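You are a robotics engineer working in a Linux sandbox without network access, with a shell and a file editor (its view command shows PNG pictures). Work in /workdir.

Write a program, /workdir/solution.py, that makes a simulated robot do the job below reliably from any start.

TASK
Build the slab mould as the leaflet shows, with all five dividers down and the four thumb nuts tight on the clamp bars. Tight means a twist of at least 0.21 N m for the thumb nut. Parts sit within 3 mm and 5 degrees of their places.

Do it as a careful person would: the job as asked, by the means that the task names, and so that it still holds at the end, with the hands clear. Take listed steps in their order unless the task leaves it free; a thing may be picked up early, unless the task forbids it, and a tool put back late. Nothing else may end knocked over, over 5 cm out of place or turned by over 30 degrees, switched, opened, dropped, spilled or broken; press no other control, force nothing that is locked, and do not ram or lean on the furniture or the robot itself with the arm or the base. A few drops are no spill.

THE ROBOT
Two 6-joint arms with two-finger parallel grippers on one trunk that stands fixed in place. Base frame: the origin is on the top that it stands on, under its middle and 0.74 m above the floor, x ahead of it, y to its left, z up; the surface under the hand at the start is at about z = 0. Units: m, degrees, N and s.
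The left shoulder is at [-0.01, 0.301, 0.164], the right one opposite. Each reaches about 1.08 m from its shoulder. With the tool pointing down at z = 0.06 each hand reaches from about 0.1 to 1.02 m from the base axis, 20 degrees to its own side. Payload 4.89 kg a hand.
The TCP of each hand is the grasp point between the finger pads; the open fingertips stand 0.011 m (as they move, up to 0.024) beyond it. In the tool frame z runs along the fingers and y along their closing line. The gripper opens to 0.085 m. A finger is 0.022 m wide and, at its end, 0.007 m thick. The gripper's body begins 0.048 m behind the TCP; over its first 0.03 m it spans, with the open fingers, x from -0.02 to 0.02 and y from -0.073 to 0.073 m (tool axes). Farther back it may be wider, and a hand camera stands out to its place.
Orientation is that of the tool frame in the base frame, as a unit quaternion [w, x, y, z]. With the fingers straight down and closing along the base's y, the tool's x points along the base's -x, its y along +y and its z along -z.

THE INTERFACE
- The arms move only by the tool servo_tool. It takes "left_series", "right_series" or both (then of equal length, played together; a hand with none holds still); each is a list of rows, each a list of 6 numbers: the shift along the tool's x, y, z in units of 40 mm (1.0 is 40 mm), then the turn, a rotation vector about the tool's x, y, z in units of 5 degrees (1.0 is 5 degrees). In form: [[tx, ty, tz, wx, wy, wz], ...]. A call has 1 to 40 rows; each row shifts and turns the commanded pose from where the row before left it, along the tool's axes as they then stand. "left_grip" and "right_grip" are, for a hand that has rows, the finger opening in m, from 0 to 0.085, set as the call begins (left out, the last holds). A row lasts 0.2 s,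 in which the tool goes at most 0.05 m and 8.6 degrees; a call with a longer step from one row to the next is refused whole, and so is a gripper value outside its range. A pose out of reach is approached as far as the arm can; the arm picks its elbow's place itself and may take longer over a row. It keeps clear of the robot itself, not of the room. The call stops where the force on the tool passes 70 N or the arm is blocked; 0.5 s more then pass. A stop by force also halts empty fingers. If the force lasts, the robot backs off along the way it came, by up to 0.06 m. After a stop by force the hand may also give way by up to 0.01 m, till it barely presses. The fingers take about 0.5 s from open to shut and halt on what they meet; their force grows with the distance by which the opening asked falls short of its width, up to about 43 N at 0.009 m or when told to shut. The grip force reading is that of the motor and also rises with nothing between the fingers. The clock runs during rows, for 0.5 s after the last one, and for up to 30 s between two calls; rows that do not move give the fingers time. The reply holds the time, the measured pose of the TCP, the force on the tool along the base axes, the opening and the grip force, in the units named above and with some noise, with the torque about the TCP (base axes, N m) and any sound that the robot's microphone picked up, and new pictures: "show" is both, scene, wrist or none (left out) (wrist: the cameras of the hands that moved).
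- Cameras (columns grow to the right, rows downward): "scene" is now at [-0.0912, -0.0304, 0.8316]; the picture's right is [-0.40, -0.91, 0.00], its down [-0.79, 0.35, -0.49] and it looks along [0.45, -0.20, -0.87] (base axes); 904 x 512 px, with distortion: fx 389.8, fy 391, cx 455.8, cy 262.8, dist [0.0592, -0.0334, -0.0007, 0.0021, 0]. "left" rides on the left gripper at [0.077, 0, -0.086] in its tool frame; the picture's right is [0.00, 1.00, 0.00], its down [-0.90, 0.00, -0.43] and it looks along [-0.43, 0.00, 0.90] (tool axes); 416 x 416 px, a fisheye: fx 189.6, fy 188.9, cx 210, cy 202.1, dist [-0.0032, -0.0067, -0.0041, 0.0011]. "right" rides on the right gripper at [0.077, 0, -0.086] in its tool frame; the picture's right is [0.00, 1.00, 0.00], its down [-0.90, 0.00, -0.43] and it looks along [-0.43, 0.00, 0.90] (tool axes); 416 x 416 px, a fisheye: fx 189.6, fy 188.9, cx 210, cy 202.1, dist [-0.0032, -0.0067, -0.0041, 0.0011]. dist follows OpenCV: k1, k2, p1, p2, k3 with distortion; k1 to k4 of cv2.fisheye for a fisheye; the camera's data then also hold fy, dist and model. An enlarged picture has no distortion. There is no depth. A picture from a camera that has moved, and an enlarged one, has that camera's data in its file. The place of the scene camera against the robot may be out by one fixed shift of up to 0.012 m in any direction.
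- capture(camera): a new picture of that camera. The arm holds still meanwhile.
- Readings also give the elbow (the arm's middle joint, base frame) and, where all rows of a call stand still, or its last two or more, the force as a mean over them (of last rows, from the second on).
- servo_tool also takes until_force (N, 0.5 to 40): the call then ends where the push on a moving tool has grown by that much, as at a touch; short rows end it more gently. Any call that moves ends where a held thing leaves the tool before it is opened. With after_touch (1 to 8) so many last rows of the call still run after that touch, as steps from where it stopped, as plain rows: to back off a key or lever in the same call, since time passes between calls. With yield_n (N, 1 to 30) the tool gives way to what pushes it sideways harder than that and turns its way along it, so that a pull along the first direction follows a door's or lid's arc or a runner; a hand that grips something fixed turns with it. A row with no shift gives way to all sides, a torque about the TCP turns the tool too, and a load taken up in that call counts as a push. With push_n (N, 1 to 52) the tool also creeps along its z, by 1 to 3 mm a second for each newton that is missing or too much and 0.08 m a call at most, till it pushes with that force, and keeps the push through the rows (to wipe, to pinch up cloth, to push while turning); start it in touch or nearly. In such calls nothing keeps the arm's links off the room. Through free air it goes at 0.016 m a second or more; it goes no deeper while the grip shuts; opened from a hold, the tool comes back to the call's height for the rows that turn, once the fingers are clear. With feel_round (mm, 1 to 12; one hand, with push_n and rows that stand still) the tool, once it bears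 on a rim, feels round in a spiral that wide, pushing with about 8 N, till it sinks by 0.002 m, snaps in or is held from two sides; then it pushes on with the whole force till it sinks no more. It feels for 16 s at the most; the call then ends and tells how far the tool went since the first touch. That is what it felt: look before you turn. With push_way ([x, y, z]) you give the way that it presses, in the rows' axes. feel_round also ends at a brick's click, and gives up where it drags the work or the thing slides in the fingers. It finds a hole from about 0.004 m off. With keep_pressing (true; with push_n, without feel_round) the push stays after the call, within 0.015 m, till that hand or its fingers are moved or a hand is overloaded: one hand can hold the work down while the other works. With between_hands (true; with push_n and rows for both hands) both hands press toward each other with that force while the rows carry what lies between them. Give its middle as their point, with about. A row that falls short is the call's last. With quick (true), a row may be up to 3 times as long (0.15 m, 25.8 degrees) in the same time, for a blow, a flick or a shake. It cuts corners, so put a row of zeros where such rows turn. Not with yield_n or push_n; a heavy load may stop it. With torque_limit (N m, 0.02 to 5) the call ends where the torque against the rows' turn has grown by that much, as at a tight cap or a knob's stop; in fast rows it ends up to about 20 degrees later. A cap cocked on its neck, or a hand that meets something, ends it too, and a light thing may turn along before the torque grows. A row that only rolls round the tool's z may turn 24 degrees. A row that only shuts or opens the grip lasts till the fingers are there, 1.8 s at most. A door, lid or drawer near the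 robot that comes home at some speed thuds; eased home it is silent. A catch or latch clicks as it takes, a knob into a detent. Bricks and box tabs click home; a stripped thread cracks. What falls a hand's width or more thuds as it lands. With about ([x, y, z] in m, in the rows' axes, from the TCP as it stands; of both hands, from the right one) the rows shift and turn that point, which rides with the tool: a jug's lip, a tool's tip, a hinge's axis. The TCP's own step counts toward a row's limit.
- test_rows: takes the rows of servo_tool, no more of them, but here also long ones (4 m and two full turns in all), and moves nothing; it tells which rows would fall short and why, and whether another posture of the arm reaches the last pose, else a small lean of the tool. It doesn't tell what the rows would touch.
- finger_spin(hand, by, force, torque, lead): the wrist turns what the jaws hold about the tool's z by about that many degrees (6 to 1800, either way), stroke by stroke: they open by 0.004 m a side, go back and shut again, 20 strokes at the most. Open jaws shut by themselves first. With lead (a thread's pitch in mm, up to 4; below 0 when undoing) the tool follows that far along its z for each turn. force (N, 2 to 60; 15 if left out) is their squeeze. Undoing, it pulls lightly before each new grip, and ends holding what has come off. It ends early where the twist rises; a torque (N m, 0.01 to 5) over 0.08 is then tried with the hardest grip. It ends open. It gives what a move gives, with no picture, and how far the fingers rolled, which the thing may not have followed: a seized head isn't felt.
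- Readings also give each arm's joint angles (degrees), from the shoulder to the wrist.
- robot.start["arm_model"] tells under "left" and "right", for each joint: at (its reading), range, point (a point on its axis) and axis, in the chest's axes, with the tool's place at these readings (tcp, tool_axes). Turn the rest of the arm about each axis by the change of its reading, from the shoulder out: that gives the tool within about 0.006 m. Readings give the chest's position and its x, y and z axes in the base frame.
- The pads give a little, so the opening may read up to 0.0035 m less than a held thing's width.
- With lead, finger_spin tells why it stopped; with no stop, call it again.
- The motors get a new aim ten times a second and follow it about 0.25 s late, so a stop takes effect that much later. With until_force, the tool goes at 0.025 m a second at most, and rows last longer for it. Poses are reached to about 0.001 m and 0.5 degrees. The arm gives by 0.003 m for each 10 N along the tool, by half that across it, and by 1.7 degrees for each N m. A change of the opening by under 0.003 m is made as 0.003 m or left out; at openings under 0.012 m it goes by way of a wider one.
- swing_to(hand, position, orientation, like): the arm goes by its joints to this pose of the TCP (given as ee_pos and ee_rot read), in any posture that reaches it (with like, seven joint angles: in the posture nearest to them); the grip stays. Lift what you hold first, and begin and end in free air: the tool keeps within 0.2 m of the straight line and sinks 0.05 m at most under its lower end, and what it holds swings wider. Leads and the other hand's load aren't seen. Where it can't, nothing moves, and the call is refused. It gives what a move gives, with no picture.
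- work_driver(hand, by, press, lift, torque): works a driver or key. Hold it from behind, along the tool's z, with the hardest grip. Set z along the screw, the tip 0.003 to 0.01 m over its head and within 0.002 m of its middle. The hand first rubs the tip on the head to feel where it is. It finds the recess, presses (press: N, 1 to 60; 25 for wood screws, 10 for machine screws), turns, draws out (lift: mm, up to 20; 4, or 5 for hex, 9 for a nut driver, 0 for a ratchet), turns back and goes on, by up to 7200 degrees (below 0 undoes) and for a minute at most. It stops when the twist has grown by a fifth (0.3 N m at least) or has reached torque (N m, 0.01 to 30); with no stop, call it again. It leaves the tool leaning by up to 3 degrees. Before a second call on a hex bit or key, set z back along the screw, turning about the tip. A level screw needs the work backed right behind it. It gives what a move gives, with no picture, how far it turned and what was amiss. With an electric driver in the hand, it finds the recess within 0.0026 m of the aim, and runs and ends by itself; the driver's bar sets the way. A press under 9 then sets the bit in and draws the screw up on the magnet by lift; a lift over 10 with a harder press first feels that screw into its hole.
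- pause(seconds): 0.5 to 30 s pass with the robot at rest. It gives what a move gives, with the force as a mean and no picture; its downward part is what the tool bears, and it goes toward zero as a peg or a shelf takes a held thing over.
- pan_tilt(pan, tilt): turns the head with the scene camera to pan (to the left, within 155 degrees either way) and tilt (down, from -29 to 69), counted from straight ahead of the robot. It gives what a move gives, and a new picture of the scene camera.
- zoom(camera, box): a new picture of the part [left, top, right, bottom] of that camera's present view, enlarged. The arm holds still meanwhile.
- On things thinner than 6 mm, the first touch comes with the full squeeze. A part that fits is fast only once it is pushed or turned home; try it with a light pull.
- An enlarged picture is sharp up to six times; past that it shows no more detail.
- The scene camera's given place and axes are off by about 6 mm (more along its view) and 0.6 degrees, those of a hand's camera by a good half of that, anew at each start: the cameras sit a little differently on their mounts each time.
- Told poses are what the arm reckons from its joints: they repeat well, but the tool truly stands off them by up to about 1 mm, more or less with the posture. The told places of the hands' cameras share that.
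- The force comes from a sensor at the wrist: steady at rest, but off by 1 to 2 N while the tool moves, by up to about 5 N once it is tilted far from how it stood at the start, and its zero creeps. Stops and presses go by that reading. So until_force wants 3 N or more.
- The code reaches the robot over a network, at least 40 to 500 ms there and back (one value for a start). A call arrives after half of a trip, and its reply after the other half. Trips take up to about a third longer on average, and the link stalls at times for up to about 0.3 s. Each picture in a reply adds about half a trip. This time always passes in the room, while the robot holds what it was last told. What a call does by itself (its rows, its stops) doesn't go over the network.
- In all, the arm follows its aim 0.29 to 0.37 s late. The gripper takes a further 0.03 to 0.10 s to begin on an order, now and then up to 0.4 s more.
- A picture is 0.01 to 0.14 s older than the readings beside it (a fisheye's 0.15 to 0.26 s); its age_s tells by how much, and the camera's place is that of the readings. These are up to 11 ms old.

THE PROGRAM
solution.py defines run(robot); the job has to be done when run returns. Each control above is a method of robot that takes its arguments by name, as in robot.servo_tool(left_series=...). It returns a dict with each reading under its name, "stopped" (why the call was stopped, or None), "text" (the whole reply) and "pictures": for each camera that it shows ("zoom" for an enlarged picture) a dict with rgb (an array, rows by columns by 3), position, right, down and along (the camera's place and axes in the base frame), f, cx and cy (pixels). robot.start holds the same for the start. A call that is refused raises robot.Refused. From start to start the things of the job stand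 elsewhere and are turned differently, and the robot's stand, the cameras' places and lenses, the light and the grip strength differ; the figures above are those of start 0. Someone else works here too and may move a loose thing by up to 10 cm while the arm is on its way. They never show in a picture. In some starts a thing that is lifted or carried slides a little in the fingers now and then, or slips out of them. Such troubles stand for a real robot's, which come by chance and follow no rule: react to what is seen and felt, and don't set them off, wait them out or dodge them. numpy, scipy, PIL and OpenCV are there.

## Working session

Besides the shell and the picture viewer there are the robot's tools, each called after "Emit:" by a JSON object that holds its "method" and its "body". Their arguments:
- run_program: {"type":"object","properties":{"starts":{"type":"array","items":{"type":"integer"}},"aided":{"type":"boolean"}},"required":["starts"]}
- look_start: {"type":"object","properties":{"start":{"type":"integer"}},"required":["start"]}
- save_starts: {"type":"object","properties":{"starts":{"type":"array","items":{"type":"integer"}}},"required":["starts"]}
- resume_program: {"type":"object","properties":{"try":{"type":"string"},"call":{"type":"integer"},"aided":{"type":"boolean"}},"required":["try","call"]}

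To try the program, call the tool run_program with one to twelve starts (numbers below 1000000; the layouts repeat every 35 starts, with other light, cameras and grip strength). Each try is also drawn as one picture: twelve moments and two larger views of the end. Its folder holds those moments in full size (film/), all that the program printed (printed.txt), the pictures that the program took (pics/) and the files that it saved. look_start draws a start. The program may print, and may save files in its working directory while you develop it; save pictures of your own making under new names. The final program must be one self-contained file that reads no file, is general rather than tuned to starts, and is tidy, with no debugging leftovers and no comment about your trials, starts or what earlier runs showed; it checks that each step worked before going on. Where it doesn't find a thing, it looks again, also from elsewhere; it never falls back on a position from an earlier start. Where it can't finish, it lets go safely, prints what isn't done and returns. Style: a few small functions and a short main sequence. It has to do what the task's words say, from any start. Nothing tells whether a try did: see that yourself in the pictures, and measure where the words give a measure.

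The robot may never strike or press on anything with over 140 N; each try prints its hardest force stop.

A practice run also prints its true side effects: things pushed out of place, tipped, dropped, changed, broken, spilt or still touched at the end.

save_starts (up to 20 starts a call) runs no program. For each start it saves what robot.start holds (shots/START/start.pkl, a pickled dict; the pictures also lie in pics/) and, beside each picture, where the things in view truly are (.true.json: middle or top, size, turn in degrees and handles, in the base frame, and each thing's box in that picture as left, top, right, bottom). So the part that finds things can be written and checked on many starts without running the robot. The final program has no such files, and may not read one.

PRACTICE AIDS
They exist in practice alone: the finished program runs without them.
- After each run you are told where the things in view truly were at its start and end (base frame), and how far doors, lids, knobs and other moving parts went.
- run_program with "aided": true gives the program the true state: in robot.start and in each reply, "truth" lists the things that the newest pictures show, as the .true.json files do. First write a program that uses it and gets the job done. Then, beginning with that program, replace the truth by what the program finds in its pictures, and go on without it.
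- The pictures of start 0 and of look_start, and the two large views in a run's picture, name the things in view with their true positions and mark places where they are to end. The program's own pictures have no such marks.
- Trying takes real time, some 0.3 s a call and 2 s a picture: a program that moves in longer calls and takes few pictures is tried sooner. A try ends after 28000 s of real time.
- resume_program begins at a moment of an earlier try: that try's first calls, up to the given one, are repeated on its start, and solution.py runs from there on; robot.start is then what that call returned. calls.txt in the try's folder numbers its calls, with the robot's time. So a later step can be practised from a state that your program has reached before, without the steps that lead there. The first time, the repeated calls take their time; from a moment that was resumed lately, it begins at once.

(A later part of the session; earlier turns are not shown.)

```bash
cd /workdir; cat src/50_job.py
```

```text
# ---------------------------------------------------------------- taking and leaving parts

def inspect(bench, grip):
    """Look closely at a part from above its grip, and from higher up if it is not there."""
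    arm, part, hand = grip.arm, grip.part, grip.part.pose @ grip.hand
    go(bench, arm, hand @ pose(z=LOOK), then=[hand], grip=LOOK_OPENING)
    if not (bench.refresh(arm.look(), part)
            or any(bench.refresh(view, part) for view in peek(bench, arm, [hand @ pose(z=z) for z in (.22, .15)]))):
        bench.parts.remove(part)
        bench.mistakes.append(part.pose)
        raise Trouble(f"a {part.kind.name} is not where it was seen")


def straddle(bench, grip):
    """Bring the open fingers down on both sides of a part. Returns the picture from there."""
    arm, hand = grip.arm, grip.part.pose @ grip.hand
    if gap(arm.aim, hand @ pose(z=LOOK))[0] > .01 or gap(arm.aim, hand)[1] > 5:
        go(bench, arm, hand @ pose(z=LOOK), then=[hand])
    travel(arm, [hand @ pose(z=.04)], grip=grip.opening, rest=1)
    arm.move(hand, until_force=6)
    view = arm.look()
    if (view.hand - hand)[2, 3] > .003:
        bench.bumps += [(view.hand @ pose(0, s * (grip.opening / 2 + .004), -TIP - .005), np.full(3, .005)) for s in (-1, 1)]
        raise Trouble(f"the fingers met something beside a {grip.part.kind.name}")
    return view


def pinch(grip):
    grip.arm.grip(0)
    if not grip.arm.feels(grip.part.kind):
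        grip.arm.grip(max(grip.opening, grip.arm.opening + .007))
        raise Trouble(f"the fingers did not close on a {grip.part.kind.name}")
    grip.arm.look()


def lift(arm):
    """Lift a part from between its neighbours, stopping if it snags."""
    travel(arm, [arm.aim @ pose(z=LOOK)], until_force=12)


def take(bench, grip, errand):
    """Grip a part, lift it clear and do the errand with it."""
    arm, part, before = grip.arm, grip.part, grip.part.pose
    view = straddle(bench, grip)
    if not bench.confirm(view, part, .003, .45 if part.kind.foot else .65) or gap(part.pose, before)[0] > .005:
        raise Trouble(f"a {part.kind.name} has moved")
    pinch(grip)
    x, _, z = (inv(view.hand) @ part.pose)[:3, 3]
    arm.held, arm.hold, arm.errand = part, frame(grip.hold[:3, :3], (x, grip.hold[1, 3], z)), errand
    lift(arm)
    errand()


def let_go(arm, opening):
    """Open the fingers and draw back to where the hand can look."""
    arm.grip(opening)
    arm.held = arm.errand = None
    travel(arm, [arm.aim @ pose(z=.045)])
    travel(arm, [arm.aim @ pose(z=LOOK - .045)], grip=LOOK_OPENING)


def height_over(arm, T):
    return (arm.pose @ arm.hold - T)[2, 3]


def sink(arm, T, force):
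    """Lower the held part to a little under the height of a pose. Returns whether it was stopped."""
    stop = arm.move(raised(arm.aim, -height_over(arm, T) - .004), until_force=force)
    arm.look()
    if not arm.feels(arm.held.kind):
        raise Trouble(f"a {arm.held.kind.name} has left the fingers")
    return bool(stop)


# ---------------------------------------------------------------- making room

def touch_down(bench, arm, T):
    """Carry the held part to a place on the table and press it flat there."""
    go(bench, arm, over(T) @ inv(arm.hold), then=[T @ inv(arm.hold)])
    travel(arm, [raised(T, .05) @ inv(arm.hold)])
    sink(arm, raised(T, -.012), 8)


def set_down(bench, grip, T):
    """Stand the held part on the table."""
    touch_down(bench, grip.arm, T)
    bench.put(grip.part, T)
    let_go(grip.arm, grip.part.kind.width + .014)


def free_spots(bench, grip, keep_out=(), suits=lambda T: True):
    """Roomy places on the table to which a grip can take its part, the nearest first."""
    part, yaw = grip.part, yaw_of(grip.part.pose @ grip.hand @ grip.hold)
    spots = np.array([pose(x, y, 0, yaw + turn) for x in np.arange(.15, .6, .05) for y in np.arange(-.9, .36, .05)
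                      for turn in (0, 45, -45, 90, -90, 180)])
    roomy = part_balls(part.kind) + [0, 0, 0, .028]
    spots = spots[bench.overlap(carried(spots, roomy), bench.boxes(part) + list(keep_out)) < 0]
    costs = site_costs(bench, grip.arm, part, spots @ inv(grip.hold))[0]
    order = np.argsort(costs + 2 * norm((spots - part.pose)[:, :2, 3], axis=1))
    spots = spots[order[costs[order] < 1]]
    spots = spots[np.sort(np.unique(spots[:, :2, 3], axis=0, return_index=True)[1])]
    return (T for T in itertools.islice(filter(suits, spots), 12) if carrying_cost(bench, grip, T) < 1.5)


def move_aside(bench, part, **wishes):
    """Take a loose part to a roomy place. Returns whether there was a way to."""
    def choice(arms):
        return next(((grip, T) for arm in arms for grip in easy_grips(bench, part, [arm])[:3]
                     for T in free_spots(bench, grip, **wishes)), (None, None))
    grip, T = choice(sorted(bench.arms, key=lambda arm: polar(arm, part.pose)[0]))
    if grip:
        inspect(bench, grip)
        grip, T = choice([grip.arm])
    if grip:
        take(bench, grip, lambda: set_down(bench, grip, T))
    return bool(grip)


def relay(bench, part):
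    """Move a part to where one of the arms can take it on to its seat. Returns whether there was a way to."""
    def serves(T):
        before, part.pose = part.pose, T
        cost = best_plan(bench, [part], bench.open_slots(part.kind), bench.arms, upright=True).cost
        part.pose = before
        return cost < TOO_RISKY
    return not part.kind.foot and move_aside(bench, part, suits=serves)


def cramping(bench, bases):
    """For poses of the base: by how much the mould would be too near the robot for the arms to turn and reach."""
    points = carried(bases, np.c_[np.r_[STUDS, STUDS * [1, 0, 1]], np.zeros(8)])[..., :2]
    limits = [(arm.linkage.shoulder[:2], .215) for arm in bench.arms] + [((0, 0), .12)]
    return sum(np.maximum(radius - norm(points - centre, axis=-1).min(-1), 0) for centre, radius in limits)


def slides(bench, movable):
    """Less cramped poses to which the mould can slide, the best first, as (way, movable parts that lie in it)."""
    base = bench.base.pose
    outline = np.c_[BASE.edges[::2, 2] * [1, 1, .5], np.full(len(BASE.edges[::2]), .012)]
    steps = np.array(list(itertools.product(np.arange(-.06, .25, .015), np.arange(-.1, .45, .02), range(-90, 91, 15))))
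    goals = np.array([pose(x, y) @ base @ pose(yaw=yaw) for x, y, yaw in steps])
    gains = cramping(bench, base) - cramping(bench, goals)
    feet = np.array([POLE[0]] + [arm.linkage.column[-1] for arm in bench.arms])

    def meets(poses, boxes):
        balls = carried([base, *poses], outline)
        depths = [box_overlap(balls, [box]) for box in boxes] + [bench.overlap(balls, []), ball_overlap(balls, feet)]
        return np.any([depth[1:] > max(0, depth[0] + MM) for depth in depths], 0)
    order = np.argsort(norm(steps * [1, 1, .002], axis=1) - 20 * gains)
    goals = goals[order[gains[order] >= min(.008, cramping(bench, base))]]
    for goal in goals[~meets(goals, bench.surroundings(*movable))]:
        way = between(base, goal, .015, 5)
        if not meets(way, bench.surroundings(*movable)).any():
            yield way, [part for part in movable if meets(way, [part.box]).any()]


def slide(bench, grip, goal):
    """Drag the mould by a side board to a pose."""
    arm, handle, before = grip.arm, grip.part.seat @ grip.hand, bench.base.pose
    way = [T @ handle for T in between(before, goal)]
    go(bench, arm, before @ handle @ pose(z=LOOK), then=[before @ handle, *way], grip=LOOK_OPENING)
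    if not bench.track_mould(arm.look()) or gap(before, bench.base.pose)[0] > .006:
        raise Trouble("the mould is not where it was")
    straddle(bench, grip)
    pinch(grip)
    handle = inv(bench.base.pose) @ arm.aim
    arm.follow([T @ handle for T in between(bench.base.pose, goal, .008, 2)], until_force=35)
    moved = arm.pose @ inv(handle)
    bench.move_base(pose(*moved[:2, 3], 0, yaw_of(moved)))
    let_go(arm, grip.opening)
    bench.track_mould(arm.look())


def make_room(bench, urgent):
    """Slide a mould that stands too near the robot away from it; only if that ends the squeeze, unless it is
    urgent. Returns whether anything was moved."""
    base = bench.base.pose
    if cramping(bench, base) < .008 or not bench.built(SIDE):
        return False
    handles = sorted((grip for part in bench.built(SIDE) for grip in easy_grips(bench, part, bench.arms)[:12]),
                     key=lambda grip: grip.cost)
    near = min(bench.arms, key=lambda arm: polar(arm, base)[0])

    def can_drag(grip, T):
        bench.move_base(T)
        cost = site_costs(bench, grip.arm, grip.part, [grip.part.pose @ grip.hand])[0][0]
        bench.move_base(base)
        return cost < 1.5 and (grip.arm is near or cramping(bench, T) < cramping(bench, base) + .01)
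    for movable in [bench.loose(NUT)] + urgent * [[part for part in bench.loose() if not part.kind.foot]]:
        for way, blocking in itertools.islice(slides(bench, movable), 30):
            if not urgent and cramping(bench, way[-1]) > .004:
                break
            grip = next((grip for grip in handles if all(can_drag(grip, T) for T in way[::-3])), None)
            if grip and not blocking:
                slide(bench, grip, way[-1])
                return True
            if grip and move_aside(bench, blocking[0], keep_out=[BASE.box(T) for T in way]):
                return True
    return False


# ---------------------------------------------------------------- building parts in

def measure_hold(arm, view, span=18):
    """Measure how the part lies in the fingers: along them always, in height and lean where it has clearly slid."""
    kind = arm.held.kind
    at_end = abs(kind.edges[..., 0]).min(1) > kind.length / 2 - .1 * MM
    edges = np.repeat(kind.edges, 1 + 2 * at_end * (kind.width < .02), 0)
    spread = dict(x=.003, y=.0005, yaw=.01 if kind is NUT else .3)
    T, share = fit([view], edges, view.hand @ arm.hold, spread, reaches=(3, 2, 2))
    for free, gain in (({}, .05), (dict(z=.004, pitch=3), .2)):
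        if share < 1 - gain:
            S, better = max((fit([view], edges, T @ pose(x * MM), {**spread, **free}) for x in range(-span, span + 1, 4)),
                            key=lambda f: f[1] - 2 * gap(f[0], T)[0])
            if better > share + gain:
                T, share = S, better
    if share < .6:
        raise Trouble(f"the {kind.name} is not in the fingers as it was")
    arm.held.pose, arm.hold = T, inv(view.hand) @ T


def target(bench, kind, seat):
    """A seat's pose, shifted as the boards that are to guide the part's ends are shifted."""
    T, guides = bench.base.pose @ seat, bench.built({END: SIDE, LONG: END, CROSS: SIDE}.get(kind, BASE))
    if not guides:
        return T
    ends = []
    for end in (seat @ pose(-kind.length / 2), seat @ pose(kind.length / 2)):
        guide = min(guides, key=lambda part: gap(part.seat, end)[0])
        ends.append((inv(T) @ guide.pose @ inv(SEATS[guide.kind][guide.slot]) @ end)[:2, 3])
    return T @ pose(*np.mean(ends, 0), yaw=np.degrees((ends[1] - ends[0])[1] / kind.length))


def nudge(arm, hand, goal):
    """The step, out of those that the motors can make, that brings the held part's ends nearest to their goal."""
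    head = pose(*hand[:3, 3], arm.readings["head pan, tilt"][0])
    need = inv(head) @ goal @ inv(hand @ arm.hold) @ head
    steps = np.r_[need[:3, 3] / MM, 2 * Rotation.from_matrix(need[:3, :3]).as_euler("ZYX", degrees=True)]
    ends = [(s * arm.held.kind.length / 2, 0, 0) for s in (-1, 1)]
    near = [np.zeros(6)] + [np.round(steps) + (x, y, 0, yaw, 0, 0) for x, y, yaw in itertools.product((-1, 0, 1), repeat=3)]
    moves = [head @ pose(*step[:3] * MM, *step[3:] / 2) @ inv(head) for step in near]
    misses = [norm((apply(move @ hand @ arm.hold, ends) - apply(goal, ends)) * [1, 1, .2], axis=1).max() for move in moves]
    return None if misses[0] < max(.6 * MM, min(misses) + .25 * MM) and abs(steps[4:]).max() < 1 else moves[np.argmin(misses[1:]) + 1]


def line_up(bench, arm, seat, height):
    """Look from beside the seat, then bring the held part's underside to a height right over it."""
    above = raised(seat, STUD_TOP + .012 - seat[2, 3])
    beside = min((above @ pose(y=y) for y in (-.04, .04)), key=lambda T: norm(T[:2, 3]))
    travel(arm, [bench.base.pose @ beside @ inv(arm.hold)])
    view = arm.look()
    measure_hold(arm, view)
    if not bench.track_mould(view, [arm.held.box]):
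        raise Trouble("the mould is not where it was")
    goal = raised(target(bench, arm.held.kind, seat), height - seat[2, 3])
    for _ in range(3):
        move = nudge(arm, view.hand, goal)
        if move is None:
            return
        travel(arm, [move @ arm.aim])
        view = arm.look()
        measure_hold(arm, view)


def wiggle(arm, radius):
    """Circle the held part while pressing it lightly down, so that it finds its way in."""
    centre = raised(arm.aim, -.002)
    circle = [pose(*way[:2]) @ centre for way in ring(0, 0, 0, radius / MM, 8)[:, 2]]
    arm.follow([centre] + [T for T in circle + circle[:1] for _ in range(2)] + [centre])


def lower_in(bench, arm, seat):
    """Lower the held part into its grooves or over its studs."""
    kind = arm.held.kind
    entry = pose(z=STUD_TOP if kind in (SIDE, BAR) else RIM)
    line_up(bench, arm, seat, entry[2, 3] + .005)
    weight = arm.reading("mean force")[2]
    for radius in (.0015, .0025, .0035, None):
        if not sink(arm, entry, 6) and arm.reading("mean force")[2] < weight + 1:
            break
        if not radius:
            raise Trouble(f"a {kind.name} does not find its way in")
        wiggle(arm, radius)
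    for force in (7, 7, 12, 18, 25):
        sink(arm, seat, force)
        if height_over(arm, seat) < .0025:
            return
        wiggle(arm, .0015)
    raise Trouble(f"a {kind.name} does not go down")


def screw_on(bench, arm, seat):
    """Set the held nut on its stud and spin it tight."""
    top = pose(z=STUD_TOP)
    line_up(bench, arm, seat, STUD_TOP + .005)
    sink(arm, raised(top, -.005), 4)
    for search in ({}, dict(feel_round=3)):
        arm.follow([arm.aim] * 5, push_n=8, **search)
        if height_over(arm, top) < -.003:
            break
    else:
        raise Trouble("a thumb nut does not find its stud")
    arm.grip(NUT.width + .008)
    arm.look()
    travel(arm, [raised(arm.aim, .003)])
    for _ in range(9):
        arm.readings.update(arm.robot.finger_spin(hand=arm.side, by=1800, lead=1.25, torque=.3))
        arm.aim = arm.pose
        if arm.readings["stopped"]:
            break


def square_up(bench, grip):
    """Press a part that may have shifted in the fingers flat on the table, and grip it at the right place again."""
    arm, part = grip.arm, grip.part
    arm.hold, part.pose = grip.hold, arm.aim @ pose(z=-LOOK) @ grip.hold
    T = next(free_spots(bench, grip._replace(hand=inv(grip.hold))), None)
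    if T is None:
        return
    touch_down(bench, arm, T)
    arm.hold = inv(arm.pose) @ raised(arm.pose @ arm.hold, -height_over(arm, T))
    measure_hold(arm, arm.look(), 70)
    if gap(arm.hold, grip.hold)[0] > .005:
        arm.grip(part.kind.width + .009)
        travel(arm, [part.pose @ inv(grip.hold)], until_force=10)
        pinch(grip)
        arm.hold = grip.hold
    lift(arm)


def build_in(bench, plan):
    """Take the held part to its seat and see that it sits there."""
    arm, part = plan.grip.arm, plan.grip.part
    arm.errand = lambda: (square_up(bench, plan.grip), build_in(bench, plan))
    seat = SEATS[part.kind][plan.slot] @ pose(yaw=plan.turn)
    hands = [bench.base.pose @ seat @ pose(yaw=turn) @ inv(arm.hold) for turn in ((0, -50, -100, -150) if part.kind is NUT else (0,))]
    go(bench, arm, bench.base.pose @ over(seat) @ inv(arm.hold), then=hands)
    (screw_on if part.kind is NUT else lower_in)(bench, arm, seat)
    part.slot, part.seat, part.pose = plan.slot, seat, bench.base.pose @ seat
    let_go(arm, plan.opening)
    bench.track_mould(arm.look())


# ---------------------------------------------------------------- the job

def add_part(bench, kind):
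    """Build in the next part of a kind, or do what has to come before that."""
    for arm in bench.arms:
        if arm.errand:
            return arm.errand()
    if not bench.loose(kind):
        return bench.take_stock(look_round(bench))
    plan = best_plan(bench, bench.loose(kind), bench.open_slots(kind), bench.arms)
    awkward = plan.cost > TOO_RISKY
    if make_room(bench, awkward) or awkward and relay(bench, plan.grip.part):
        return
    if plan.grip.cost < 2 * TOO_RISKY:
        inspect(bench, plan.grip)
        plan = best_plan(bench, [plan.grip.part], [plan.slot], [plan.grip.arm])
    if plan.cost > 2 * TOO_RISKY:
        raise NoWay(f"no grip on a {kind.name}")
    take(bench, plan.grip, lambda: build_in(bench, plan))


def back_off(bench):
    """After trouble: lift the hands clear, and forget a part that has left the fingers."""
    for arm in bench.arms:
        if arm.held and not arm.feels(arm.held.kind):
            arm.held = arm.errand = None
        lowest = height_over(arm, pose()) if arm.held else arm.pose[2, 3] - TIP
        if lowest < CRUISE - .01:
            arm.move(raised(arm.aim, CRUISE - lowest), until_force=15)


def get_ready(bench):
    views = look_round(bench)
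    for arm in bench.arms[::-1]:
        calibrate(bench, arm)
    bench.room = find_room(views, bench.base.pose)
    bench.take_stock(views)


def run(robot):
    bench = Bench(robot)
    get_ready(bench)
    for kind in ORDER:
        for _ in range(kind.count + 10):
            if bench.open_slots(kind):
                try:
                    add_part(bench, kind)
                except Trouble:
                    back_off(bench)
        if bench.open_slots(kind):
            return
```

```bash
cd /workdir; cat src/20_fit.py src/25_find.py
```

```text
# ---------------------------------------------------------------- fitting edges in a picture

def camera_pose(picture):
    axes = np.array([picture["right"], picture["down"], picture["along"]]).T
    return frame(Rotation.from_matrix(axes).as_matrix(), picture["position"])


def hidden(eye, points, boxes):
    """Which points lie behind one of the boxes (pose, half size), seen from the eye."""
    out = np.zeros(len(points), bool)
    for T, half in boxes:
        start, half = apply(inv(T), eye), half - .4 * MM
        way = apply(inv(T), points) - start + 1e-12
        a, b = (-half - start) / way, (half - start) / way
        enter, leave = np.minimum(a, b).max(1), np.maximum(a, b).min(1)
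        out |= (enter < leave) & (enter < 1) & (leave > 0)
    return out


class View:
    """A picture of a hand camera, with the pose of the hand and the balls of the robot that may block it."""

    def __init__(self, picture, arm):
        self.lens, self.arm, self.rgb = picture, arm, picture["rgb"]
        self.hand = frame((camera_pose(picture) @ inv(arm.bracket))[:3, :3], arm.pose[:3, 3])
        self.told = self.hand @ arm.bracket
        self.body = np.concatenate([arm.body(), arm.other.body()])
        self.image = cv2.GaussianBlur(255 * (self.rgb.astype(np.float32) / 255 + .02) ** .7, (0, 0), .6)

    @property
    def camera(self):
        return self.told @ self.arm.mount

    @cached_property
    def clear(self):
        """The pixels that show something other than the robot."""
        lens, size = self.lens, self.rgb.shape[1::-1]
        u, v = np.meshgrid(*[np.arange(1.5, n, 4) for n in size])
        x, y = (u - lens["cx"]) / lens["f"], (v - lens["cy"]) / lens.get("fy", lens["f"])
        r = np.hypot(x, y) + 1e-9
        off = r if lens.get("model") == "fisheye" else np.arctan(r)
        rays = np.stack([x / r * np.sin(off), y / r * np.sin(off), np.cos(off)], -1)
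        balls = carried(inv(self.told), self.body)
        balls = balls[norm(balls[:, :3], axis=1) > balls[:, 3] + .03]
        blocked = (rays @ balls[:, :3].T > np.sqrt((balls[:, :3] ** 2).sum(1) - balls[:, 3] ** 2)).any(-1)
        return np.pad(cv2.resize(np.float32(blocked | (off > 1.05)), size)[2:-2, 2:-2] < .3, 2)

    @cached_property
    def tints(self):
        """For each tint, how strongly each pixel shows it, with the grey table as the measure."""
        colour = np.log(cv2.GaussianBlur(self.rgb.astype(np.float32), (0, 0), .7) + 10)
        table = self.from_above(colour, pose(.38, self.told[1, 3]), .01, 32).reshape(-1, 3)
        table = table[table[:, 1] >= np.nanpercentile(table[:, 1], 15)]
        table = table[np.argsort(table[:, 0] - table[:, 2])[len(table) // 10:len(table) * 4 // 10 + 1]]
        red, light, blue = np.moveaxis(colour - table.mean(0), -1, 0)
        warm = red - blue
        return {"pale": 3 * light - 3 * np.minimum(abs(warm - .18), .6),
                "wood": np.clip(5 * warm - .8, 0, 1) * np.clip(2.5 + 3 * light, .8, 4),
                "brown": np.clip(7 * (red - light), 0, 2.2) * np.clip(3 * light + 4.5, 0, 1),
                "blue": np.clip(-5 * warm - .3, 0, 1) * np.clip(3 + 2 * light, 1, 4),
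                "dark": -2.5 * light - 4 * np.maximum(abs(warm - .15) - .4, 0),
                "coloured": np.float32((abs(warm - .03) > .33) & (light > -1.1))}

    def pixels(self, points):
        """Pixels of points in the camera's frame."""
        lens, (x, y, z) = self.lens, np.moveaxis(points, -1, 0)
        if lens.get("model") == "fisheye":
            r = np.hypot(x, y) + 1e-12
            t = np.arctan2(r, z)
            scale = np.where(t < 1.1, t * np.polyval([*lens["dist"][::-1], 1], t * t), 9) / r
        else:
            scale = 1 / np.maximum(z, 1e-3)
        return np.stack([lens["f"] * x * scale + lens["cx"], lens.get("fy", lens["f"]) * y * scale + lens["cy"]], -1)

    def project(self, points):
        return self.pixels(apply(inv(self.camera), points))

    def sample(self, image, points):
        """The image's values where it shows the points; NaN where those are out of sight."""
        u, v = np.clip(np.round(self.project(points)), 0, np.array(self.rgb.shape[1::-1]) - 1).astype(int).T
        return np.where(self.clear[v, u], image[v, u], np.nan)

    def sees(self, points, boxes=()):
        return (self.sample(self.clear, points) == 1) & ~hidden(self.camera[:3, 3], points, boxes)

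    def from_above(self, image, T, cell, count):
        """The image laid on the x-y plane of T, count cells to each side; NaN where that is out of sight."""
        x, y = np.meshgrid(*[np.arange(-count, count + 1) * cell] * 2)
        uv = np.float32(self.project(apply(T, np.stack([x, y, 0 * x], -1))))
        plan = cv2.remap(image, uv, None, cv2.INTER_LINEAR)
        plan[cv2.remap(np.uint8(self.clear), uv, None, cv2.INTER_NEAREST) == 0] = np.nan
        return plan

    def contrast(self, uv, reach):
        """Normals of strokes (pixels), steps across them and the colour change at each step."""
        along = uv[:, -1] - uv[:, 0]
        normal = along[:, ::-1] * [1, -1] / (norm(along, axis=1)[:, None] + 1e-9)
        steps = np.arange(-np.ceil(reach) - 1, np.ceil(reach) + 1.1, .5)
        grid = (uv[:, :, None] + normal[:, None, None] * steps[:, None]).astype(np.float32)
        colour = cv2.remap(self.image, grid.reshape(-1, len(steps), 2), None, cv2.INTER_CUBIC,
                           borderMode=cv2.BORDER_REPLICATE).reshape(len(uv), 5, len(steps), 3).mean(1)
        return normal, steps[1:-1], norm(colour[:, 2:] - colour[:, :-2], axis=2)

    def nearest_edges(self, uv, reach):
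        """For strokes (pixels): the edge point that lies across each, its normal, and whether there is one."""
        normal, steps, change = self.contrast(uv, reach)
        a, b, c = change[:, :-2], change[:, 1:-1], change[:, 2:]
        worth = (b >= a) * (b > c) * (b > 4) * np.sqrt(b) * np.exp(-1.5 * (steps[1:-1] / reach) ** 2)
        best = np.arange(len(uv)), worth.argmax(1)
        a, b, c = a[best], b[best], c[best]
        shift = steps[1:-1][best[1]] + .25 * np.clip((a - c) / (a - 2 * b + c - 1e-6), -2, 2)
        return uv[:, 2] + normal * shift[:, None], normal, worth[best] > 0


def refine(looks, spread, reaches, start=None):
    """Robust least squares on edges. A look is a view with a function from the unknowns to strokes in its camera's
    frame. Returns the unknowns and, for each stroke, whether it ends up on an edge."""
    spread = np.array(spread, float)
    x = np.zeros(len(spread)) if start is None else start / spread
    for reach in reaches:
        found = [view.nearest_edges(view.pixels(model(x * spread)), reach) for view, model in looks]
        there = np.concatenate([f[2] for f in found])

        def misses(at):
            return np.concatenate([((view.pixels(model(at * spread)[:, 2]) - point) * normal).sum(1)
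                                   for (view, model), (point, normal, _) in zip(looks, found)])
        miss = misses(x)
        slope = np.array([(misses(x + e * 1e-3) - miss) * 1e3 for e in np.eye(len(x))]).T
        there &= abs(slope).max(1) < 1e3
        step, scale = np.zeros(len(x)), max(.5, reach / 3)
        for _ in range(6):
            weight = there / (1 + ((miss + slope @ step) / scale) ** 2) / scale ** 2
            step = -np.linalg.solve(slope.T @ (slope * weight[:, None]) + np.eye(len(x)), slope.T @ (weight * miss) + x)
        x = x + step
    return x * spread, there & (abs(miss + slope @ step) < 1.2)


def sweep(view, model, spans):
    """Try a grid of the unknowns within their spans and return the point with the most edge under the strokes."""
    uv = view.pixels(model(np.zeros(len(spans))))
    flow = np.array([(view.pixels(model(e * 1e-3)[:, 2]) - uv[:, 2]) * 1e3 for e in np.diag(spans)])
    keep = abs(flow).max((0, 2)) < 1e3
    uv, flow = uv[keep], flow[:, keep]
    normal, steps, change = view.contrast(uv, min(70, norm(flow, axis=2).sum(0).max()))
    flow = (flow * normal).sum(2)
    counts = np.clip(np.ceil(np.percentile(abs(flow), 98, axis=1) / 1.2), 0, 18).astype(int)
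    grid = np.array(list(itertools.product(*[np.arange(-n, n + 1) / max(n, 1) for n in counts])), np.float32)
    worth = cv2.blur(change / (change + 25), (3, 1))
    index = np.clip((grid @ flow.astype(np.float32) - np.float32(steps[0])) * 2 + .5, 0, len(steps) - 1).astype(int)
    score = worth[np.arange(len(uv)), index].sum(1) - .3 * (grid ** 2).sum(1)
    return grid[score.argmax()] * spans


def fit(views, edges, T, spread, boxes=(), search=None, reaches=(6, 4, 2, 2)):
    """Pose near T that lays the edges on the pictures, and the share of them that is borne out. spread says how far
    each of x, y, z, yaw, pitch and roll may be out; search gives spans to be tried through first."""
    names, looks = list(spread), []
    for view in views:
        shown = edges[view.sees(apply(T, edges[:, 2]), boxes)]
        if len(shown) >= 6:
            looks.append((view, lambda x, shown=shown, start=inv(view.camera) @ T:
                          apply(start @ pose(**dict(zip(names, x))), shown)))
    if not looks:
        return T, 0.
    start = sweep(*looks[0], np.array([search.get(name, 0.) for name in names])) if search else None
    x, good = refine(looks, list(spread.values()), (3, 2, 2) if search else reaches, start)
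    return T @ pose(**dict(zip(names, x))), good.mean()


# ---------------------------------------------------------------- finding things in a picture

CELL, CELLS = 2 * MM, 210


def slid(plan, x, y):
    """The plan's values at an offset (m) from each cell."""
    return cv2.warpAffine(plan, np.float32([[1, 0, -x / CELL], [0, 1, -y / CELL]]), plan.shape[::-1])


def peaks(score, count, least, apart):
    score = score.copy()
    for _ in range(count):
        _, best, _, (column, row) = cv2.minMaxLoc(score)
        if best < least:
            return
        cv2.circle(score, (column, row), round(apart / CELL), 0, -1)
        yield best, pose((column - CELLS) * CELL, (row - CELLS) * CELL)


def match_outline(view, tint, centre, sides, yaws, least=.55):
    """Places (score, pose) near centre, best first, where a level outline has the tint inside and not outside. A side
    of the outline is (x, y, inward axis, inward sign, length, weight)."""
    plan, found = view.from_above(view.tints[tint], centre, CELL, CELLS), []
    for yaw in yaws:
        turned = cv2.warpAffine(plan, cv2.getRotationMatrix2D((CELLS, CELLS), float(yaw), 1), plan.shape,
                                borderValue=np.nan)
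        steps = [np.clip(cv2.patchNaNs(np.roll(turned, -2, 1 - k) - np.roll(turned, 2, 1 - k), 0), -1, 1) for k in (0, 1)]
        lines = {(k, length): cv2.blur(steps[k], (1, round(length / CELL))[::1 - 2 * k])
                 for k, length in {(side[2], side[4]) for side in sides}}
        score = sum(sign * weight * slid(lines[k, length], x, y) for x, y, k, sign, length, weight in sides)
        found += [(s, centre @ pose(yaw=yaw) @ T) for s, T in peaks(cv2.blur(score, (3, 3)), 4, least, .016)]
    kept = []
    for s, T in sorted(found, key=lambda f: -f[0]):
        if all((abs((inv(K) @ T)[:2, 3]) > [.06, .018]).any() for _, K in kept):
            kept.append((s, T))
    return kept


def match_discs(view, centre):
    """Places (score, pose) of dark discs as wide as a nut."""
    plan = view.from_above(view.tints["dark"], centre, CELL, CELLS)
    rim = [np.clip(np.nan_to_num(slid(plan, *way * .0095) - slid(plan, *way * .021)), -1, 1)
           for way in ring(0, 0, 0, 1000)[:, 2, :2]]
    score = np.sort(rim, 0)[:9].mean(0) * (plan > .8)
    return [(s, centre @ T) for s, T in peaks(cv2.blur(score, (3, 3)), 8, .3, .025)]


def locate(view, kind, T, boxes=(), doubt=.008):
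    """A standing part's pose near T, with its grooves on the side where they show, and how well it is borne out."""
    turn = 0 if kind is NUT else min(4., np.degrees(doubt / kind.length * 1.5))
    spread = dict(x=.01, y=.01, yaw=turn + .01)
    fits = [fit([view], kind.edges, T @ pose(yaw=flip), spread, boxes, dict(x=doubt * 1.3, y=doubt, yaw=turn))
            for flip in ((0, 180) if kind in (SIDE, END) else (0,))]
    return max(fits, key=lambda f: f[1])


def spot(view, kind, boxes=(), foot=None):
    """Standing parts of a kind that the picture shows, as (trust, pose)."""
    foot, eye = kind.foot if foot is None else foot, view.told[:3, 3]
    if kind is NUT:
        matches = match_discs(view, pose(.38, eye[1], foot + .6 * kind.height))
    else:
        x, y = kind.length / 2, max(kind.width / 2, .004)
        sides = [side for s in (-1, 1) for side in ((0, -s * y, 1, s, kind.length, .35), (-s * x, 0, 0, s, kind.width, .15))]
        matches = match_outline(view, kind.tint, pose(.38, eye[1], foot + kind.height), sides, np.arange(-90, 90, 2.5))
    found = []
    for score, T in [m for m in matches if not hidden(eye, m[1][None, :3, 3], boxes)[0]][:6]:
        T, share = locate(view, kind, raised(T, foot - T[2, 3]), boxes, .002 if kind is NUT else .008)
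        steepness = (eye[2] - foot) / norm(eye - T[:3, 3])
        found.append((score * share * steepness ** .5, T))
    return found


def sightings(views, kind, boxes=(), foot=None):
    """Poses at which the pictures show a part of the kind, the surest first. A second picture adds to the trust."""
    groups = []
    for trust, T in sorted((found for view in views for found in spot(view, kind, boxes, foot)), key=lambda f: -f[0]):
        for first, trusts in groups:
            if gap(first, T)[0] < .015:
                trusts.append(trust)
                break
        else:
            groups.append((T, [trust]))
    return [T for T, trusts in sorted(groups, key=lambda g: -g[1][0] - .3 * sum(g[1][1:2])) if trusts[0] > .45]


def find_room(views, base):
    """Boxes for the leaflet that stands behind the base and for the walls at the table's far and right edges."""
    def best(x, y, sides, yaws, likely):
        found = [(score, T) for view in views
                 for score, T in match_outline(view, "pale", pose(x, view.told[1, 3] + y), sides, yaws, .7) if likely(T)]
        return [T for _, T in sorted(found, key=lambda f: -f[0])[:1]]

    front = [(0, 0, 0, 1, .42, .6), (.016, -.2125, 1, 1, .03, .2), (.016, .2125, 1, -1, .03, .2)]
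    leaflet = best(.5, 0, front, np.arange(-12, 13), lambda T: .1 < (T - base)[0, 3] and gap(T, base)[0] < .36)
    far = best(.6, 0, [(0, 0, 0, 1, .25, 1)], [0], lambda T: T[0, 3] > .64)
    right = best(.35, -.3, [(0, 0, 1, -1, .5, 1)], [0], lambda T: (T - base)[1, 3] < -.4)
    leaves = [(pose(.075, 0, .13, pitch=30), .15), (pose(.17, 0, .13, pitch=-8.7), .132)]
    return ([(T @ leaf, np.array([.004, .218, half])) for T in leaflet for leaf, half in leaves]
            + [(pose(T[0, 3] + .5), np.array([.53, 2, 2])) for T in far]
            + [(pose(0, T[1, 3] - .5), np.array([2, .495, 2])) for T in right])
```

```bash
cd /workdir; cat b.sh dev/hook.py dev/mock.py dev/mall.sh dev/ed.py dev/sm.py dev/ln.sh dev/sh.py dev/rv.py dev/why.py
```

```text
#!/bin/sh
# usage: b.sh "dict(stop='thumb nut',run='017',call=12)"
cd /workdir; echo "${1:-dict()}" > dev/cfg.txt; cat src/*.py dev/hook.py > solution.py; cp solution.py dev/core.py; python3 -c "import solution" && rm -rf __pycache__


# ======== dev wrapper
import sys as _sys, pickle as _pk, time as _time, traceback as _tb, os as _os
_G=globals()
_CFG=eval(open('/workdir/dev/cfg.txt').read())
class _Rec:
    def __init__(s,robot):
        s._r=robot; s.start=robot.start; s.Refused=robot.Refused; s.n=_CFG.get('call',0); s.last=robot.start
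        s._f=open('rec.pkl','wb'); s._dump(('start',{'call':s.n},robot.start))
    def _dump(s,e):
        r=e[2]
        if isinstance(r,dict) and r.get('pictures'):
            r=dict(r); r['pictures']={k:dict(p,rgb=cv2.imencode('.png',p['rgb'],[cv2.IMWRITE_PNG_COMPRESSION,1])[1]) for k,p in r['pictures'].items()}
        _pk.dump((e[0],e[1],r),s._f); s._f.flush()
    def __getattr__(s,name):
        if name.startswith('__'): raise AttributeError(name)
        def call(**k):
            s.n+=1
            if (name in('capture','zoom') or 'show' in k) and _B: _save('v%d'%s.n)
            try: r=getattr(s._r,name)(**k)
            except s._r.Refused as e:
                s._dump((name,k,str(e))); print('   #',s.n,name,'REFUSED',e); raise
            s._dump((name,k,r)); _show(s.n,name,k,r); s.last=r
            return r
        return call
def _e6(T): return '[%.1f %.1f %.1f | %.1f %.1f %.1f]'%(*T[:3,3]*1e3,*Rotation.from_matrix(T[:3,:3]).as_euler('ZYX',degrees=True))
def _show(n,name,k,r):
    x={a:b for a,b in r.items() if not a.startswith(('left_','right_','left joints','right joints','chest','head','stops so far','stopped in')) and a not in('text','stopped','time_s','truth','pictures')}
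    if name in('capture','zoom','test_rows','pan_tilt'): print('   #',n,name,x or ''); return
    for side in ('left','right'):
        if side+'_series' in k or k.get('hand')==side:
            o=' '.join('%s=%s'%(a.replace(side+'_',''),round(b,4) if isinstance(b,float) else b) for a,b in k.items() if 'series' not in a and a not in('hand',)).replace('show=wrist','LOOK')
            w,a,b,c=r[side+'_ee_rot'];T=frame(Rotation.from_quat([a,b,c,w]).as_matrix(),r[side+'_ee_pos'])@TOOL
            print('   #',n,'t%.0f'%r['time_s'],side[0].upper(),len(k.get(side+'_series',[])),o,_e6(T),'F',*r.get(side+'_mean force',r[side+'_wrist_force']),'M',*r[side+'_moment'],'w%.1f'%(r[side+'_gripper_width']*1e3),('STOP '+r['stopped'].split('): ')[-1].split(';')[0][:70].replace('the force on the tool changed by as much as was asked','touch')) if r['stopped'] else '',('EXTRA '+str(x)) if x else '')
_B=[];_CK=[None];_none=None
class _P(_pk.Pickler):
    def persistent_id(s,o):
        if isinstance(o,_Rec): return 'robot'
        if type(o).__name__=='function' and o.__name__=='<lambda>': return '_none'
        if isinstance(o,Kind): return [k for k,v in _G.items() if v is o][0]
        if isinstance(o,type) and _G.get(o.__name__) is o: return o.__name__
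        if isinstance(o,np.ndarray) and o.size>1e5 and not (s.full and o.shape==GRID_SHAPE): return 'big'
def _save(tag):
    import io
    f=io.BytesIO();p=_P(f);p.full=tag[0]=='c';p.dump(_B[0])
    if _CK[0] is None:_CK[0]=open('ck.pkl','wb')
    _pk.dump((tag,__import__('zlib').compress(f.getvalue(),1)),_CK[0]);_CK[0].flush()
def _load(run,tag,robot=None):
    import io,glob,zlib
    f=open(glob.glob(f'/workdir/runs/{run}*/ck.pkl')[0],'rb')
    while True:
        t,d=_pk.load(f)
        if t==tag: break
    u=_pk.Unpickler(io.BytesIO(zlib.decompress(d)));u.persistent_load=lambda n:robot if n=='robot' else np.ones(GRID_SHAPE) if n=='big' else _G[n]
    return u.load()
def _fmt(a):
    if isinstance(a,Kind): return a.name
    if isinstance(a,Part): return a.kind.name+_e6(a.pose)
    if isinstance(a,Arm): return a.side
    if isinstance(a,Plan): return 'plan %.1f slot%d turn%d %s'%(a.cost,a.slot,a.turn,_fmt(a.grip))
    if isinstance(a,Grip): return 'grip %.1f %s %s hand%s o%.0f'%(a.cost,a.arm.side,_fmt(a.part),_e6(a.hand),a.opening*1e3)
    if isinstance(a,np.ndarray) and a.shape==(4,4): return _e6(a)
    if isinstance(a,(float,np.floating)): return '%.3f'%a
    if isinstance(a,(int,str,bool,np.bool_)): return str(a)
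    return ''
def _trace(owner,name,before=None,after=None):
    if not (name in owner if isinstance(owner,dict) else hasattr(owner,name)): return
    f=owner[name] if isinstance(owner,dict) else getattr(owner,name)
    def g(*a,**k):
        if before: before(*a)
        r=f(*a,**k)
        if after: after(r,*a)
        return r
    owner.__setitem__(name,g) if isinstance(owner,dict) else setattr(owner,name,g)
def _say(name): return lambda *a:print('>',name,*[s for s in map(_fmt,a) if s])
class _Done(BaseException): pass
def _step(b,kind):
    n=b.arms[0].robot.n;print('=====',kind.name,'call',n,'t',b.readings['time_s'],'cpu %.0f'%_time.process_time());_save('c%d'%n)
    if _CFG.get('stop')==kind.name: raise _Done
def _stock(r,b,*a):
    print('  room',*[_e6(T) for T,_ in b.room]);print('  base',_e6(b.base.pose),'clutter',(b.clutter==0).sum())
    for k in ORDER: print('  stock',k.name,*[_e6(p.pose) for p in b.loose(k)])
def _install():
    for n in 'inspect take build_in calibrate look_round set_down slide move_aside back_off square_up'.split(): _trace(_G,n,_say(n))
    _trace(_G,'add_part',_step);_trace(Bench,'take_stock',None,_stock)
    _trace(_G,'calibrate',None,lambda r,b,a:print('  mount',_e6(a.mount),_e6(b.base.pose)))
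    _trace(_G,'fit',None,lambda r,*a:_G.__setitem__('_share',r[1]))
    _trace(_G,'locate',None,lambda r,*a:_G.__setitem__('_share',r[1]))
    _trace(_G,'measure_hold',None,lambda r,a,*v:print('      hold',_e6(a.hold),'%.2f'%_share))
    _trace(_G,'nudge',lambda a,h,g:print('      err',_e6(inv(g)@h@a.hold)))
    _trace(Bench,'confirm',None,lambda r,b,v,p,*a:print('      confirm',_fmt(p),'%.2f'%_share))
    _trace(Bench,'measure_mould',None,lambda r,b,*a:print('      mould %.2f'%r,_e6(b.base.pose),*['%s%d(%.1f %.1f %.1f)'%(p.kind.name[0],p.slot,*(inv(SEATS[p.kind][p.slot])@p.seat)[:2,3]*1e3,wrap(yaw_of(inv(SEATS[p.kind][p.slot])@p.seat),180)) for p in b.built() if p.kind in(SIDE,END,LONG)]))
    _trace(Trouble,'__init__',lambda s,*a:print('!! TROUBLE',*a))
    if 'code' in _CFG: exec(open('/workdir/dev/'+_CFG['code']).read(),_G)
_run=run
def run(robot):
    out=_sys.stdout; _sys.stdout=open('o.txt','w',buffering=1)
    np.set_printoptions(precision=2,suppress=True,linewidth=200)
    R=_Rec(robot);_install();init=Bench.__init__
    def make(b,robot):
        if 'call' in _CFG:
            b.__dict__.update(_load(_CFG['run'],_CFG.get('tag','c')+str(_CFG['call']),R).__dict__);_G['get_ready']=lambda b:None
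            for a in b.arms: a.__dict__.setdefault('errand',None)
        else: init(b,robot)
        _B.append(b)
    Bench.__init__=make
    try: _run(R)
    except _Done: pass
    except Exception: print(_tb.format_exc()); print(_tb.format_exc()[-300:],file=out)
    print('END t',R.last['time_s'],'cpu %.0f'%_time.process_time())
    _sys.stdout=out
import core,sys,pickle,time,traceback
from core import *
from core import _e6 as e6,_fmt
from layouts import truth
ROOMS=pickle.load(open('/workdir/dev/rooms.pkl','rb'))
V='-v' in sys.argv
LOG=[]
def say(*a):
    LOG.append(' '.join(map(str,a)))
    if V: print(*a)
class R:
    class Refused(Exception): pass
class FV:
    def __init__(s,a): s.hand=a.aim; s.arm=a
def setpose(a,T):
    x,y,z,w=Rotation.from_matrix((T@TOOL)[:3,:3]).as_quat();a.readings[a.side+'_ee_rot']=[w,x,y,z];a.readings[a.side+'_ee_pos']=T[:3,3].tolist();a.aim=T
ST={}
def follow(a,poses,grip=None,**o):
    if grip is not None: a.readings[a.side+'_gripper_width']=grip or ST['w']
    b=ST['b'];ST['rows']+=len(poses)
    if 'true' in ST and ST['true']:
        balls=a.linkage.balls(poses,a.opening)[0][:,-19:]
        d=box_overlap(balls,ST['true']()).max()
        if d>0: say('TOUCH%s%.0f'%(a.side[0],d*1e3))
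    setpose(a,poses[-1])
Arm.follow=follow
Arm.look=lambda a:FV(a)
def refresh(b,v,p): ST['w']=p.kind.width;return True
Bench.refresh=refresh
Bench.confirm=lambda b,v,p,*a:refresh(b,v,p)
Bench.track_mould=lambda b,*a:ST.__setitem__('w',.026) or True
Bench.sits=lambda *a:True
core.measure_hold=lambda a,v:setattr(a.held,'pose',v.hand@a.hold)
def lower(b,a,seat):
    line_up(b,a,seat,(RIM if a.held.kind in(END,LONG,CROSS) else STUD_TOP)+.005);a.move(b.base.pose@seat@inv(a.hold))
core.lower_in=core.screw_on=lower
def mock_cal(bench,arm):
    old=core.refine;core.refine=lambda *a:(np.zeros(9),np.ones(3))
    FV.camera=np.eye(4);FV.sees=lambda s,p,*a:np.ones(len(p),bool)
    try: CAL(bench,arm)
    finally: core.refine=old
CAL=core.calibrate;core.calibrate=mock_cal
def room_of(s,B):
    room=ROOMS[s];lf=[r for r in room if r[1][0]<.01];walls=[r for r in room if r[1][0]>.01]
    leaves=[(pose(.075,0,.13,pitch=30),.15),(pose(.17,0,.13,pitch=-8.7),.132)]
    if not lf or s==7: lf=[(pose(.516,B[1,3])@l,np.array([.004,.218,h])) for l,h in leaves]
    if not any(h[0]<1 for _,h in walls): walls.append((pose(lf[0][0][0,3]+.645),np.array([.53,2,2])))
    if not any(h[1]<1 for _,h in walls): walls.append((pose(0,-1.49 if B[1,3]<-.4 else -1.335),np.array([2,.495,2])))
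    return lf+walls
def one(s,jig=None):
    LOG.clear();r=R();r.start=pickle.load(open(f'/workdir/shots/{s}/start.pkl','rb'));T=truth(s)
    t=[t for t in T if 'base' in t['name']][0];B=pose(*t['centre'][:2],0,t['yaw']);room=room_of(s,B)
    parts=[Part(k,pose(*t['centre'][:2],k.foot,t['yaw'])) for k in ORDER for t in T if t['name']==k.name]
    base=Part(BASE,B)
    if jig: jig(base,parts,room)
    ST.clear();ST['rows']=0;ST['w']=.026
    ST['true']=lambda:[(base.pose@pose(x,y,STUD_TOP/2),np.array([.004,.004,STUD_TOP/2])) for x,y,_ in STUDS]+room
    init=Bench.__init__
    def make(b,robot): init(b,robot);ST['b']=b
    def stock(b,views):
        if not b.parts:
            b.parts=parts[:]
            for p in parts: b.put(p,p.pose)
    def fbr(b,v): b.base=base;b.room=room
    Bench.__init__=make;Bench.take_stock=stock;core.find_base_and_room=fbr;core.find_room=lambda *a:room
    t0=time.process_time()
    try: core._run(r)
    except Trouble as e: say('FAILED',e)
    finally: Bench.__init__=init
    b=ST['b']
    print(s,'OK ' if len(b.built())==15 else 'BAD%d'%len(b.built()),'cpu%.0f rows%d'%(time.process_time()-t0,ST['rows']),*([] if V else LOG),flush=True)
    return b
G=core.__dict__
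def short(plan): return '%s%s%.1f'%({'clamp bar':'b','thumb nut':'n'}.get(plan.grip.part.kind.name,plan.grip.part.kind.name[0]),plan.grip.arm.side[0].upper(),plan.cost)
core._trace(G,'build_in',lambda b,p:say(_fmt(p) if V else short(p)) if V or p.cost>1.6 else None)
core._trace(G,'slide',lambda b,g,T:say('SLIDE%s%.1f'%(g.arm.side[0],g.cost),np.round((T-b.base.pose)[:2,3]*1e3).astype(int).tolist(),round(wrap(yaw_of(T)-yaw_of(b.base.pose)))))
core._trace(G,'set_down',lambda b,g,T:say('SET%s%.1f'%(g.arm.side[0],g.cost),g.part.kind.name.split()[-1],*([_fmt(g),e6(T)] if V else [])))
core._trace(G,'back_off',lambda *a:say('BACK(%s)'%ST.get('last')))
core._trace(Trouble,'__init__',lambda s,*a:(ST.__setitem__('last',a[0]),V and print('  !',*a)))
core.print=say
NB=[0]
def _limit(*a):
    NB[0]+=1
    if NB[0]>1: NB[0]=0;raise Trouble("limit")
core._trace(G,"back_off",None,_limit)
if __name__=='__main__':
    for s in [int(a) for a in sys.argv[1:] if a.isdigit()] or range(35): one(s)
#!/bin/sh
cd /workdir/dev; export OMP_NUM_THREADS=1 OPENBLAS_NUM_THREADS=1
echo ${@:-$(seq 0 34)} | tr ' ' '\n' | xargs -P2 -n1 timeout 250 python3 mock.py > m0.txt 2>&1; sort -n m0.txt | python3 -c "
import sys,re
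for l in sys.stdin: print(re.sub(r'(BACK\([^)]*\) ?)\1+',r'\1* ',l.rstrip())[:260])"
def sub(f,a,b):
    f=f if '/' in f else __import__('glob').glob(f'/workdir/src/{f}*')[0]
    s=open(f).read();assert s.count(a)==1,(s.count(a),a);open(f,'w').write(s.replace(a,b))
def cut(f,a,b,new):
    f=f if '/' in f else __import__('glob').glob(f'/workdir/src/{f}*')[0]
    s=open(f).read();assert s.count(a)==1,(s.count(a),a);i=s.index(a);j=s.index(b,i+1) if b else len(s);open(f,'w').write(s[:i]+new+s[j:])
import sys,glob,re
for pat in sys.argv[1:]:
  for d in sorted(glob.glob(f'/workdir/runs/{pat}' + ('' if 'start' in pat else '*'))):
    print('##',d.split('/')[-1]);n=0;line=[];kind=None
    for l in open(d+'/o.txt'):
        m=re.match(r'\s+# (\d+)',l)
        if m:
            n=int(m[1]);s=re.search(r'STOP (.*?)( EXTRA|$)',l.rstrip());x=re.search(r'EXTRA (.*)',l)
            if s and not s[1].startswith(('touch','it sank','the twist at the wrist rose to')): line.append(f'#{n} STOP {s[1][:45]};')
            if x and not re.match(r"\{'(fingers rolled': [\d.]+, 'strokes': \d+\}|the \w+ tool went since)",x[1]): line.append(f'#{n} {x[1][:110]};')
            if 'REFUSED' in l: line.append(l.strip()[:150])
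        elif l.startswith('====='):
            k=l.split()[1][:2];line.append(('\n ' if k!=kind and len(' '.join(line).split('\n')[-1])>80 else '')+f'{k}@{l.split()[4]}');kind=k
        elif l.startswith('!!'): line.append(f'!{n} '+l[11:].strip()[:60]+';')
        elif re.match(r'> (slide|set_down|look_round|stand_up|right_up|regrip|square_up|press_home|turn_over)',l): line.append(f'[{l.split()[1]}@{n}]')
        elif l.startswith(('END','Not done','Done')) or 'Error' in l: line.append(l.strip())
    print(' ',*line)
#!/bin/sh
# ln.sh run from to
awk -v a=$2 -v b=$3 '/^   # /{n=$2} n>=a&&n<=b' /workdir/runs/$1/o.txt | sed 's/  */ /g; s/-0\.0 /0 /g; s/ 0\.0 / 0 /g; s/-\?0\.0\]/0]/g' | cut -c1-${4:-150}
from rv import *
import sys
ims=[]
for a in sys.argv[1:]:
    if '_' in a: run=a;continue
    b,arm,v=view(run,int(a));im=overlay(b,v)
    cs,_=cv2.findContours(np.uint8(v.clear),cv2.RETR_LIST,cv2.CHAIN_APPROX_SIMPLE);cv2.drawContours(im,[c*2 for c in cs],-1,(0,255,255),1)
    cv2.putText(im,run[4:]+' '+a,(5,30),0,1,(255,255,0),2);ims.append(im)
k=min(3,len(ims)) if len(ims)!=4 and len(ims)<7 else 4
ims+=[ims[0]*0]*(-len(ims)%k)
M=np.vstack([np.hstack(ims[i:i+k]) for i in range(0,len(ims),k)]);f=min(1,1600/M.shape[1])
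cv2.imwrite('m.jpg',cv2.resize(M,None,fx=f,fy=f,interpolation=cv2.INTER_AREA)[...,::-1])
from core import *
from core import _load,_e6 as e6
from rec import load
from mont import mont
np.set_printoptions(precision=3,suppress=True,linewidth=170)
_R={}
def calls(run):
    if run not in _R:
        R=load(run,False);n=R[0][1].get('call',0);_R[run]={n+i:e for i,e in enumerate(R)}
    return _R[run]
def view(run,n):
    name,k,r=calls(run)[n];b=_load(run,'v%d'%n);a=[a for a in b.arms if a.side==k.get('camera',list(r['pictures'])[0])][0]
    p=dict(list(r['pictures'].values())[0]);p['rgb']=cv2.imdecode(p['rgb'],1)
    return b,a,View(p,a)
def draw(v,items,s=2):
    im=cv2.resize(v.rgb,None,fx=s,fy=s,interpolation=cv2.INTER_CUBIC)
    for P,c in items:
        for u in v.project(P): cv2.circle(im,tuple(np.int32(np.clip((u+.5)*s-.5,-1e4,1e4)*8)),7,c,-1,cv2.LINE_AA,3)
    return im
def overlay(b,v,s=2):
    I=[]
    for p in [b.base]+b.parts:
        P=apply(p.pose,p.kind.edges[:,2]);I.append((P[v.sees(P,b.boxes(p))],(255,0,0) if p.seat is not None or p is b.base else (0,255,0)))
    return draw(v,I,s)
from mock import *
from core import _fmt
def why(b,arm,T,opening,part=None,load=NO_LOAD):
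    L=arm.linkage;balls,own=L.balls([T],opening,load);wrist,fore,upper,ex=L.links(np.array([T]))
    n=balls.shape[1];names=['load']*len(load)+['f%.0f'%(z*1e3) for z in hand_balls(opening)[:,2]][:-2]+['cam']*2+['wr']*4+['fore']*7+['up%d'%i for i in range(8)]
    out=['ex%.0f'%(ex[0]*1e3)] if ex[0]>-.01 else []
    def top(name,f,idx):
        d=[f(balls[:,i:i+1])[0] for i in idx];i=int(np.argmax(d))
        if d[i]>-.005: out.append('%s:%s%+.1f'%(name,names[idx[i]],d[i]*1e3))
    o=list(range(n-15));a=list(range(n));nl=a[len(load):]
    top('upper',lambda x:ball_overlap(x,upper)+.008,o);top('col',lambda x:ball_overlap(x,L.column)+.008,o);top('pole',lambda x:ball_overlap(x,POLE)+.005,a)
    top('ocol',lambda x:ball_overlap(x,arm.other.linkage.column)+.008,a);top('other',lambda x:ball_overlap(x,arm.other.body())+.008,a)
    top('room',lambda x:box_overlap(x,b.room)+MM,a);top('things',lambda x:box_overlap(x,[B for B in b.boxes(part) if not any(B is r for r in b.room)])+MM,nl)
    return ' '.join(out)
if __name__=='__main__':
  for s in map(int,sys.argv[1:]):
    last={}
    bp=core.best_plan;rt=core.route
    def f(*a):
        last['p']=bp(*a);return last['p']
    def g(*a):
        r=rt(*a);last['r']=a,r;return r
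    core.best_plan=f;core.route=g
    b=one(s);core.best_plan=bp;core.route=rt
    p=last['p'];g=p.grip;print('  ',_fmt(p));H=g.part.pose@g.hand;S=b.base.pose@SEATS[g.part.kind][p.slot]@pose(yaw=p.turn)@inv(g.hold);load=carried(g.hold,part_balls(g.part.kind))
    print('   take',why(b,g.arm,H,g.opening,g.part),'| up',why(b,g.arm,raised(H,LOOK),g.opening,g.part,load),'| seat',why(b,g.arm,S,p.opening,g.part,load),'| up',why(b,g.arm,raised(S,LOOK),p.opening,g.part,load))
    a,(c,way)=last['r']
    if c>=3:
        k=risk(b,a[1],way,a[4],a[5],margin=.025,others=a[6] if len(a)>6 else None);i=k.argmax();print('   route',a[1].side,'%.1f'%c,i,len(way),e6(way[i]),why(b,a[1],way[i],a[4],None,a[5]))
```

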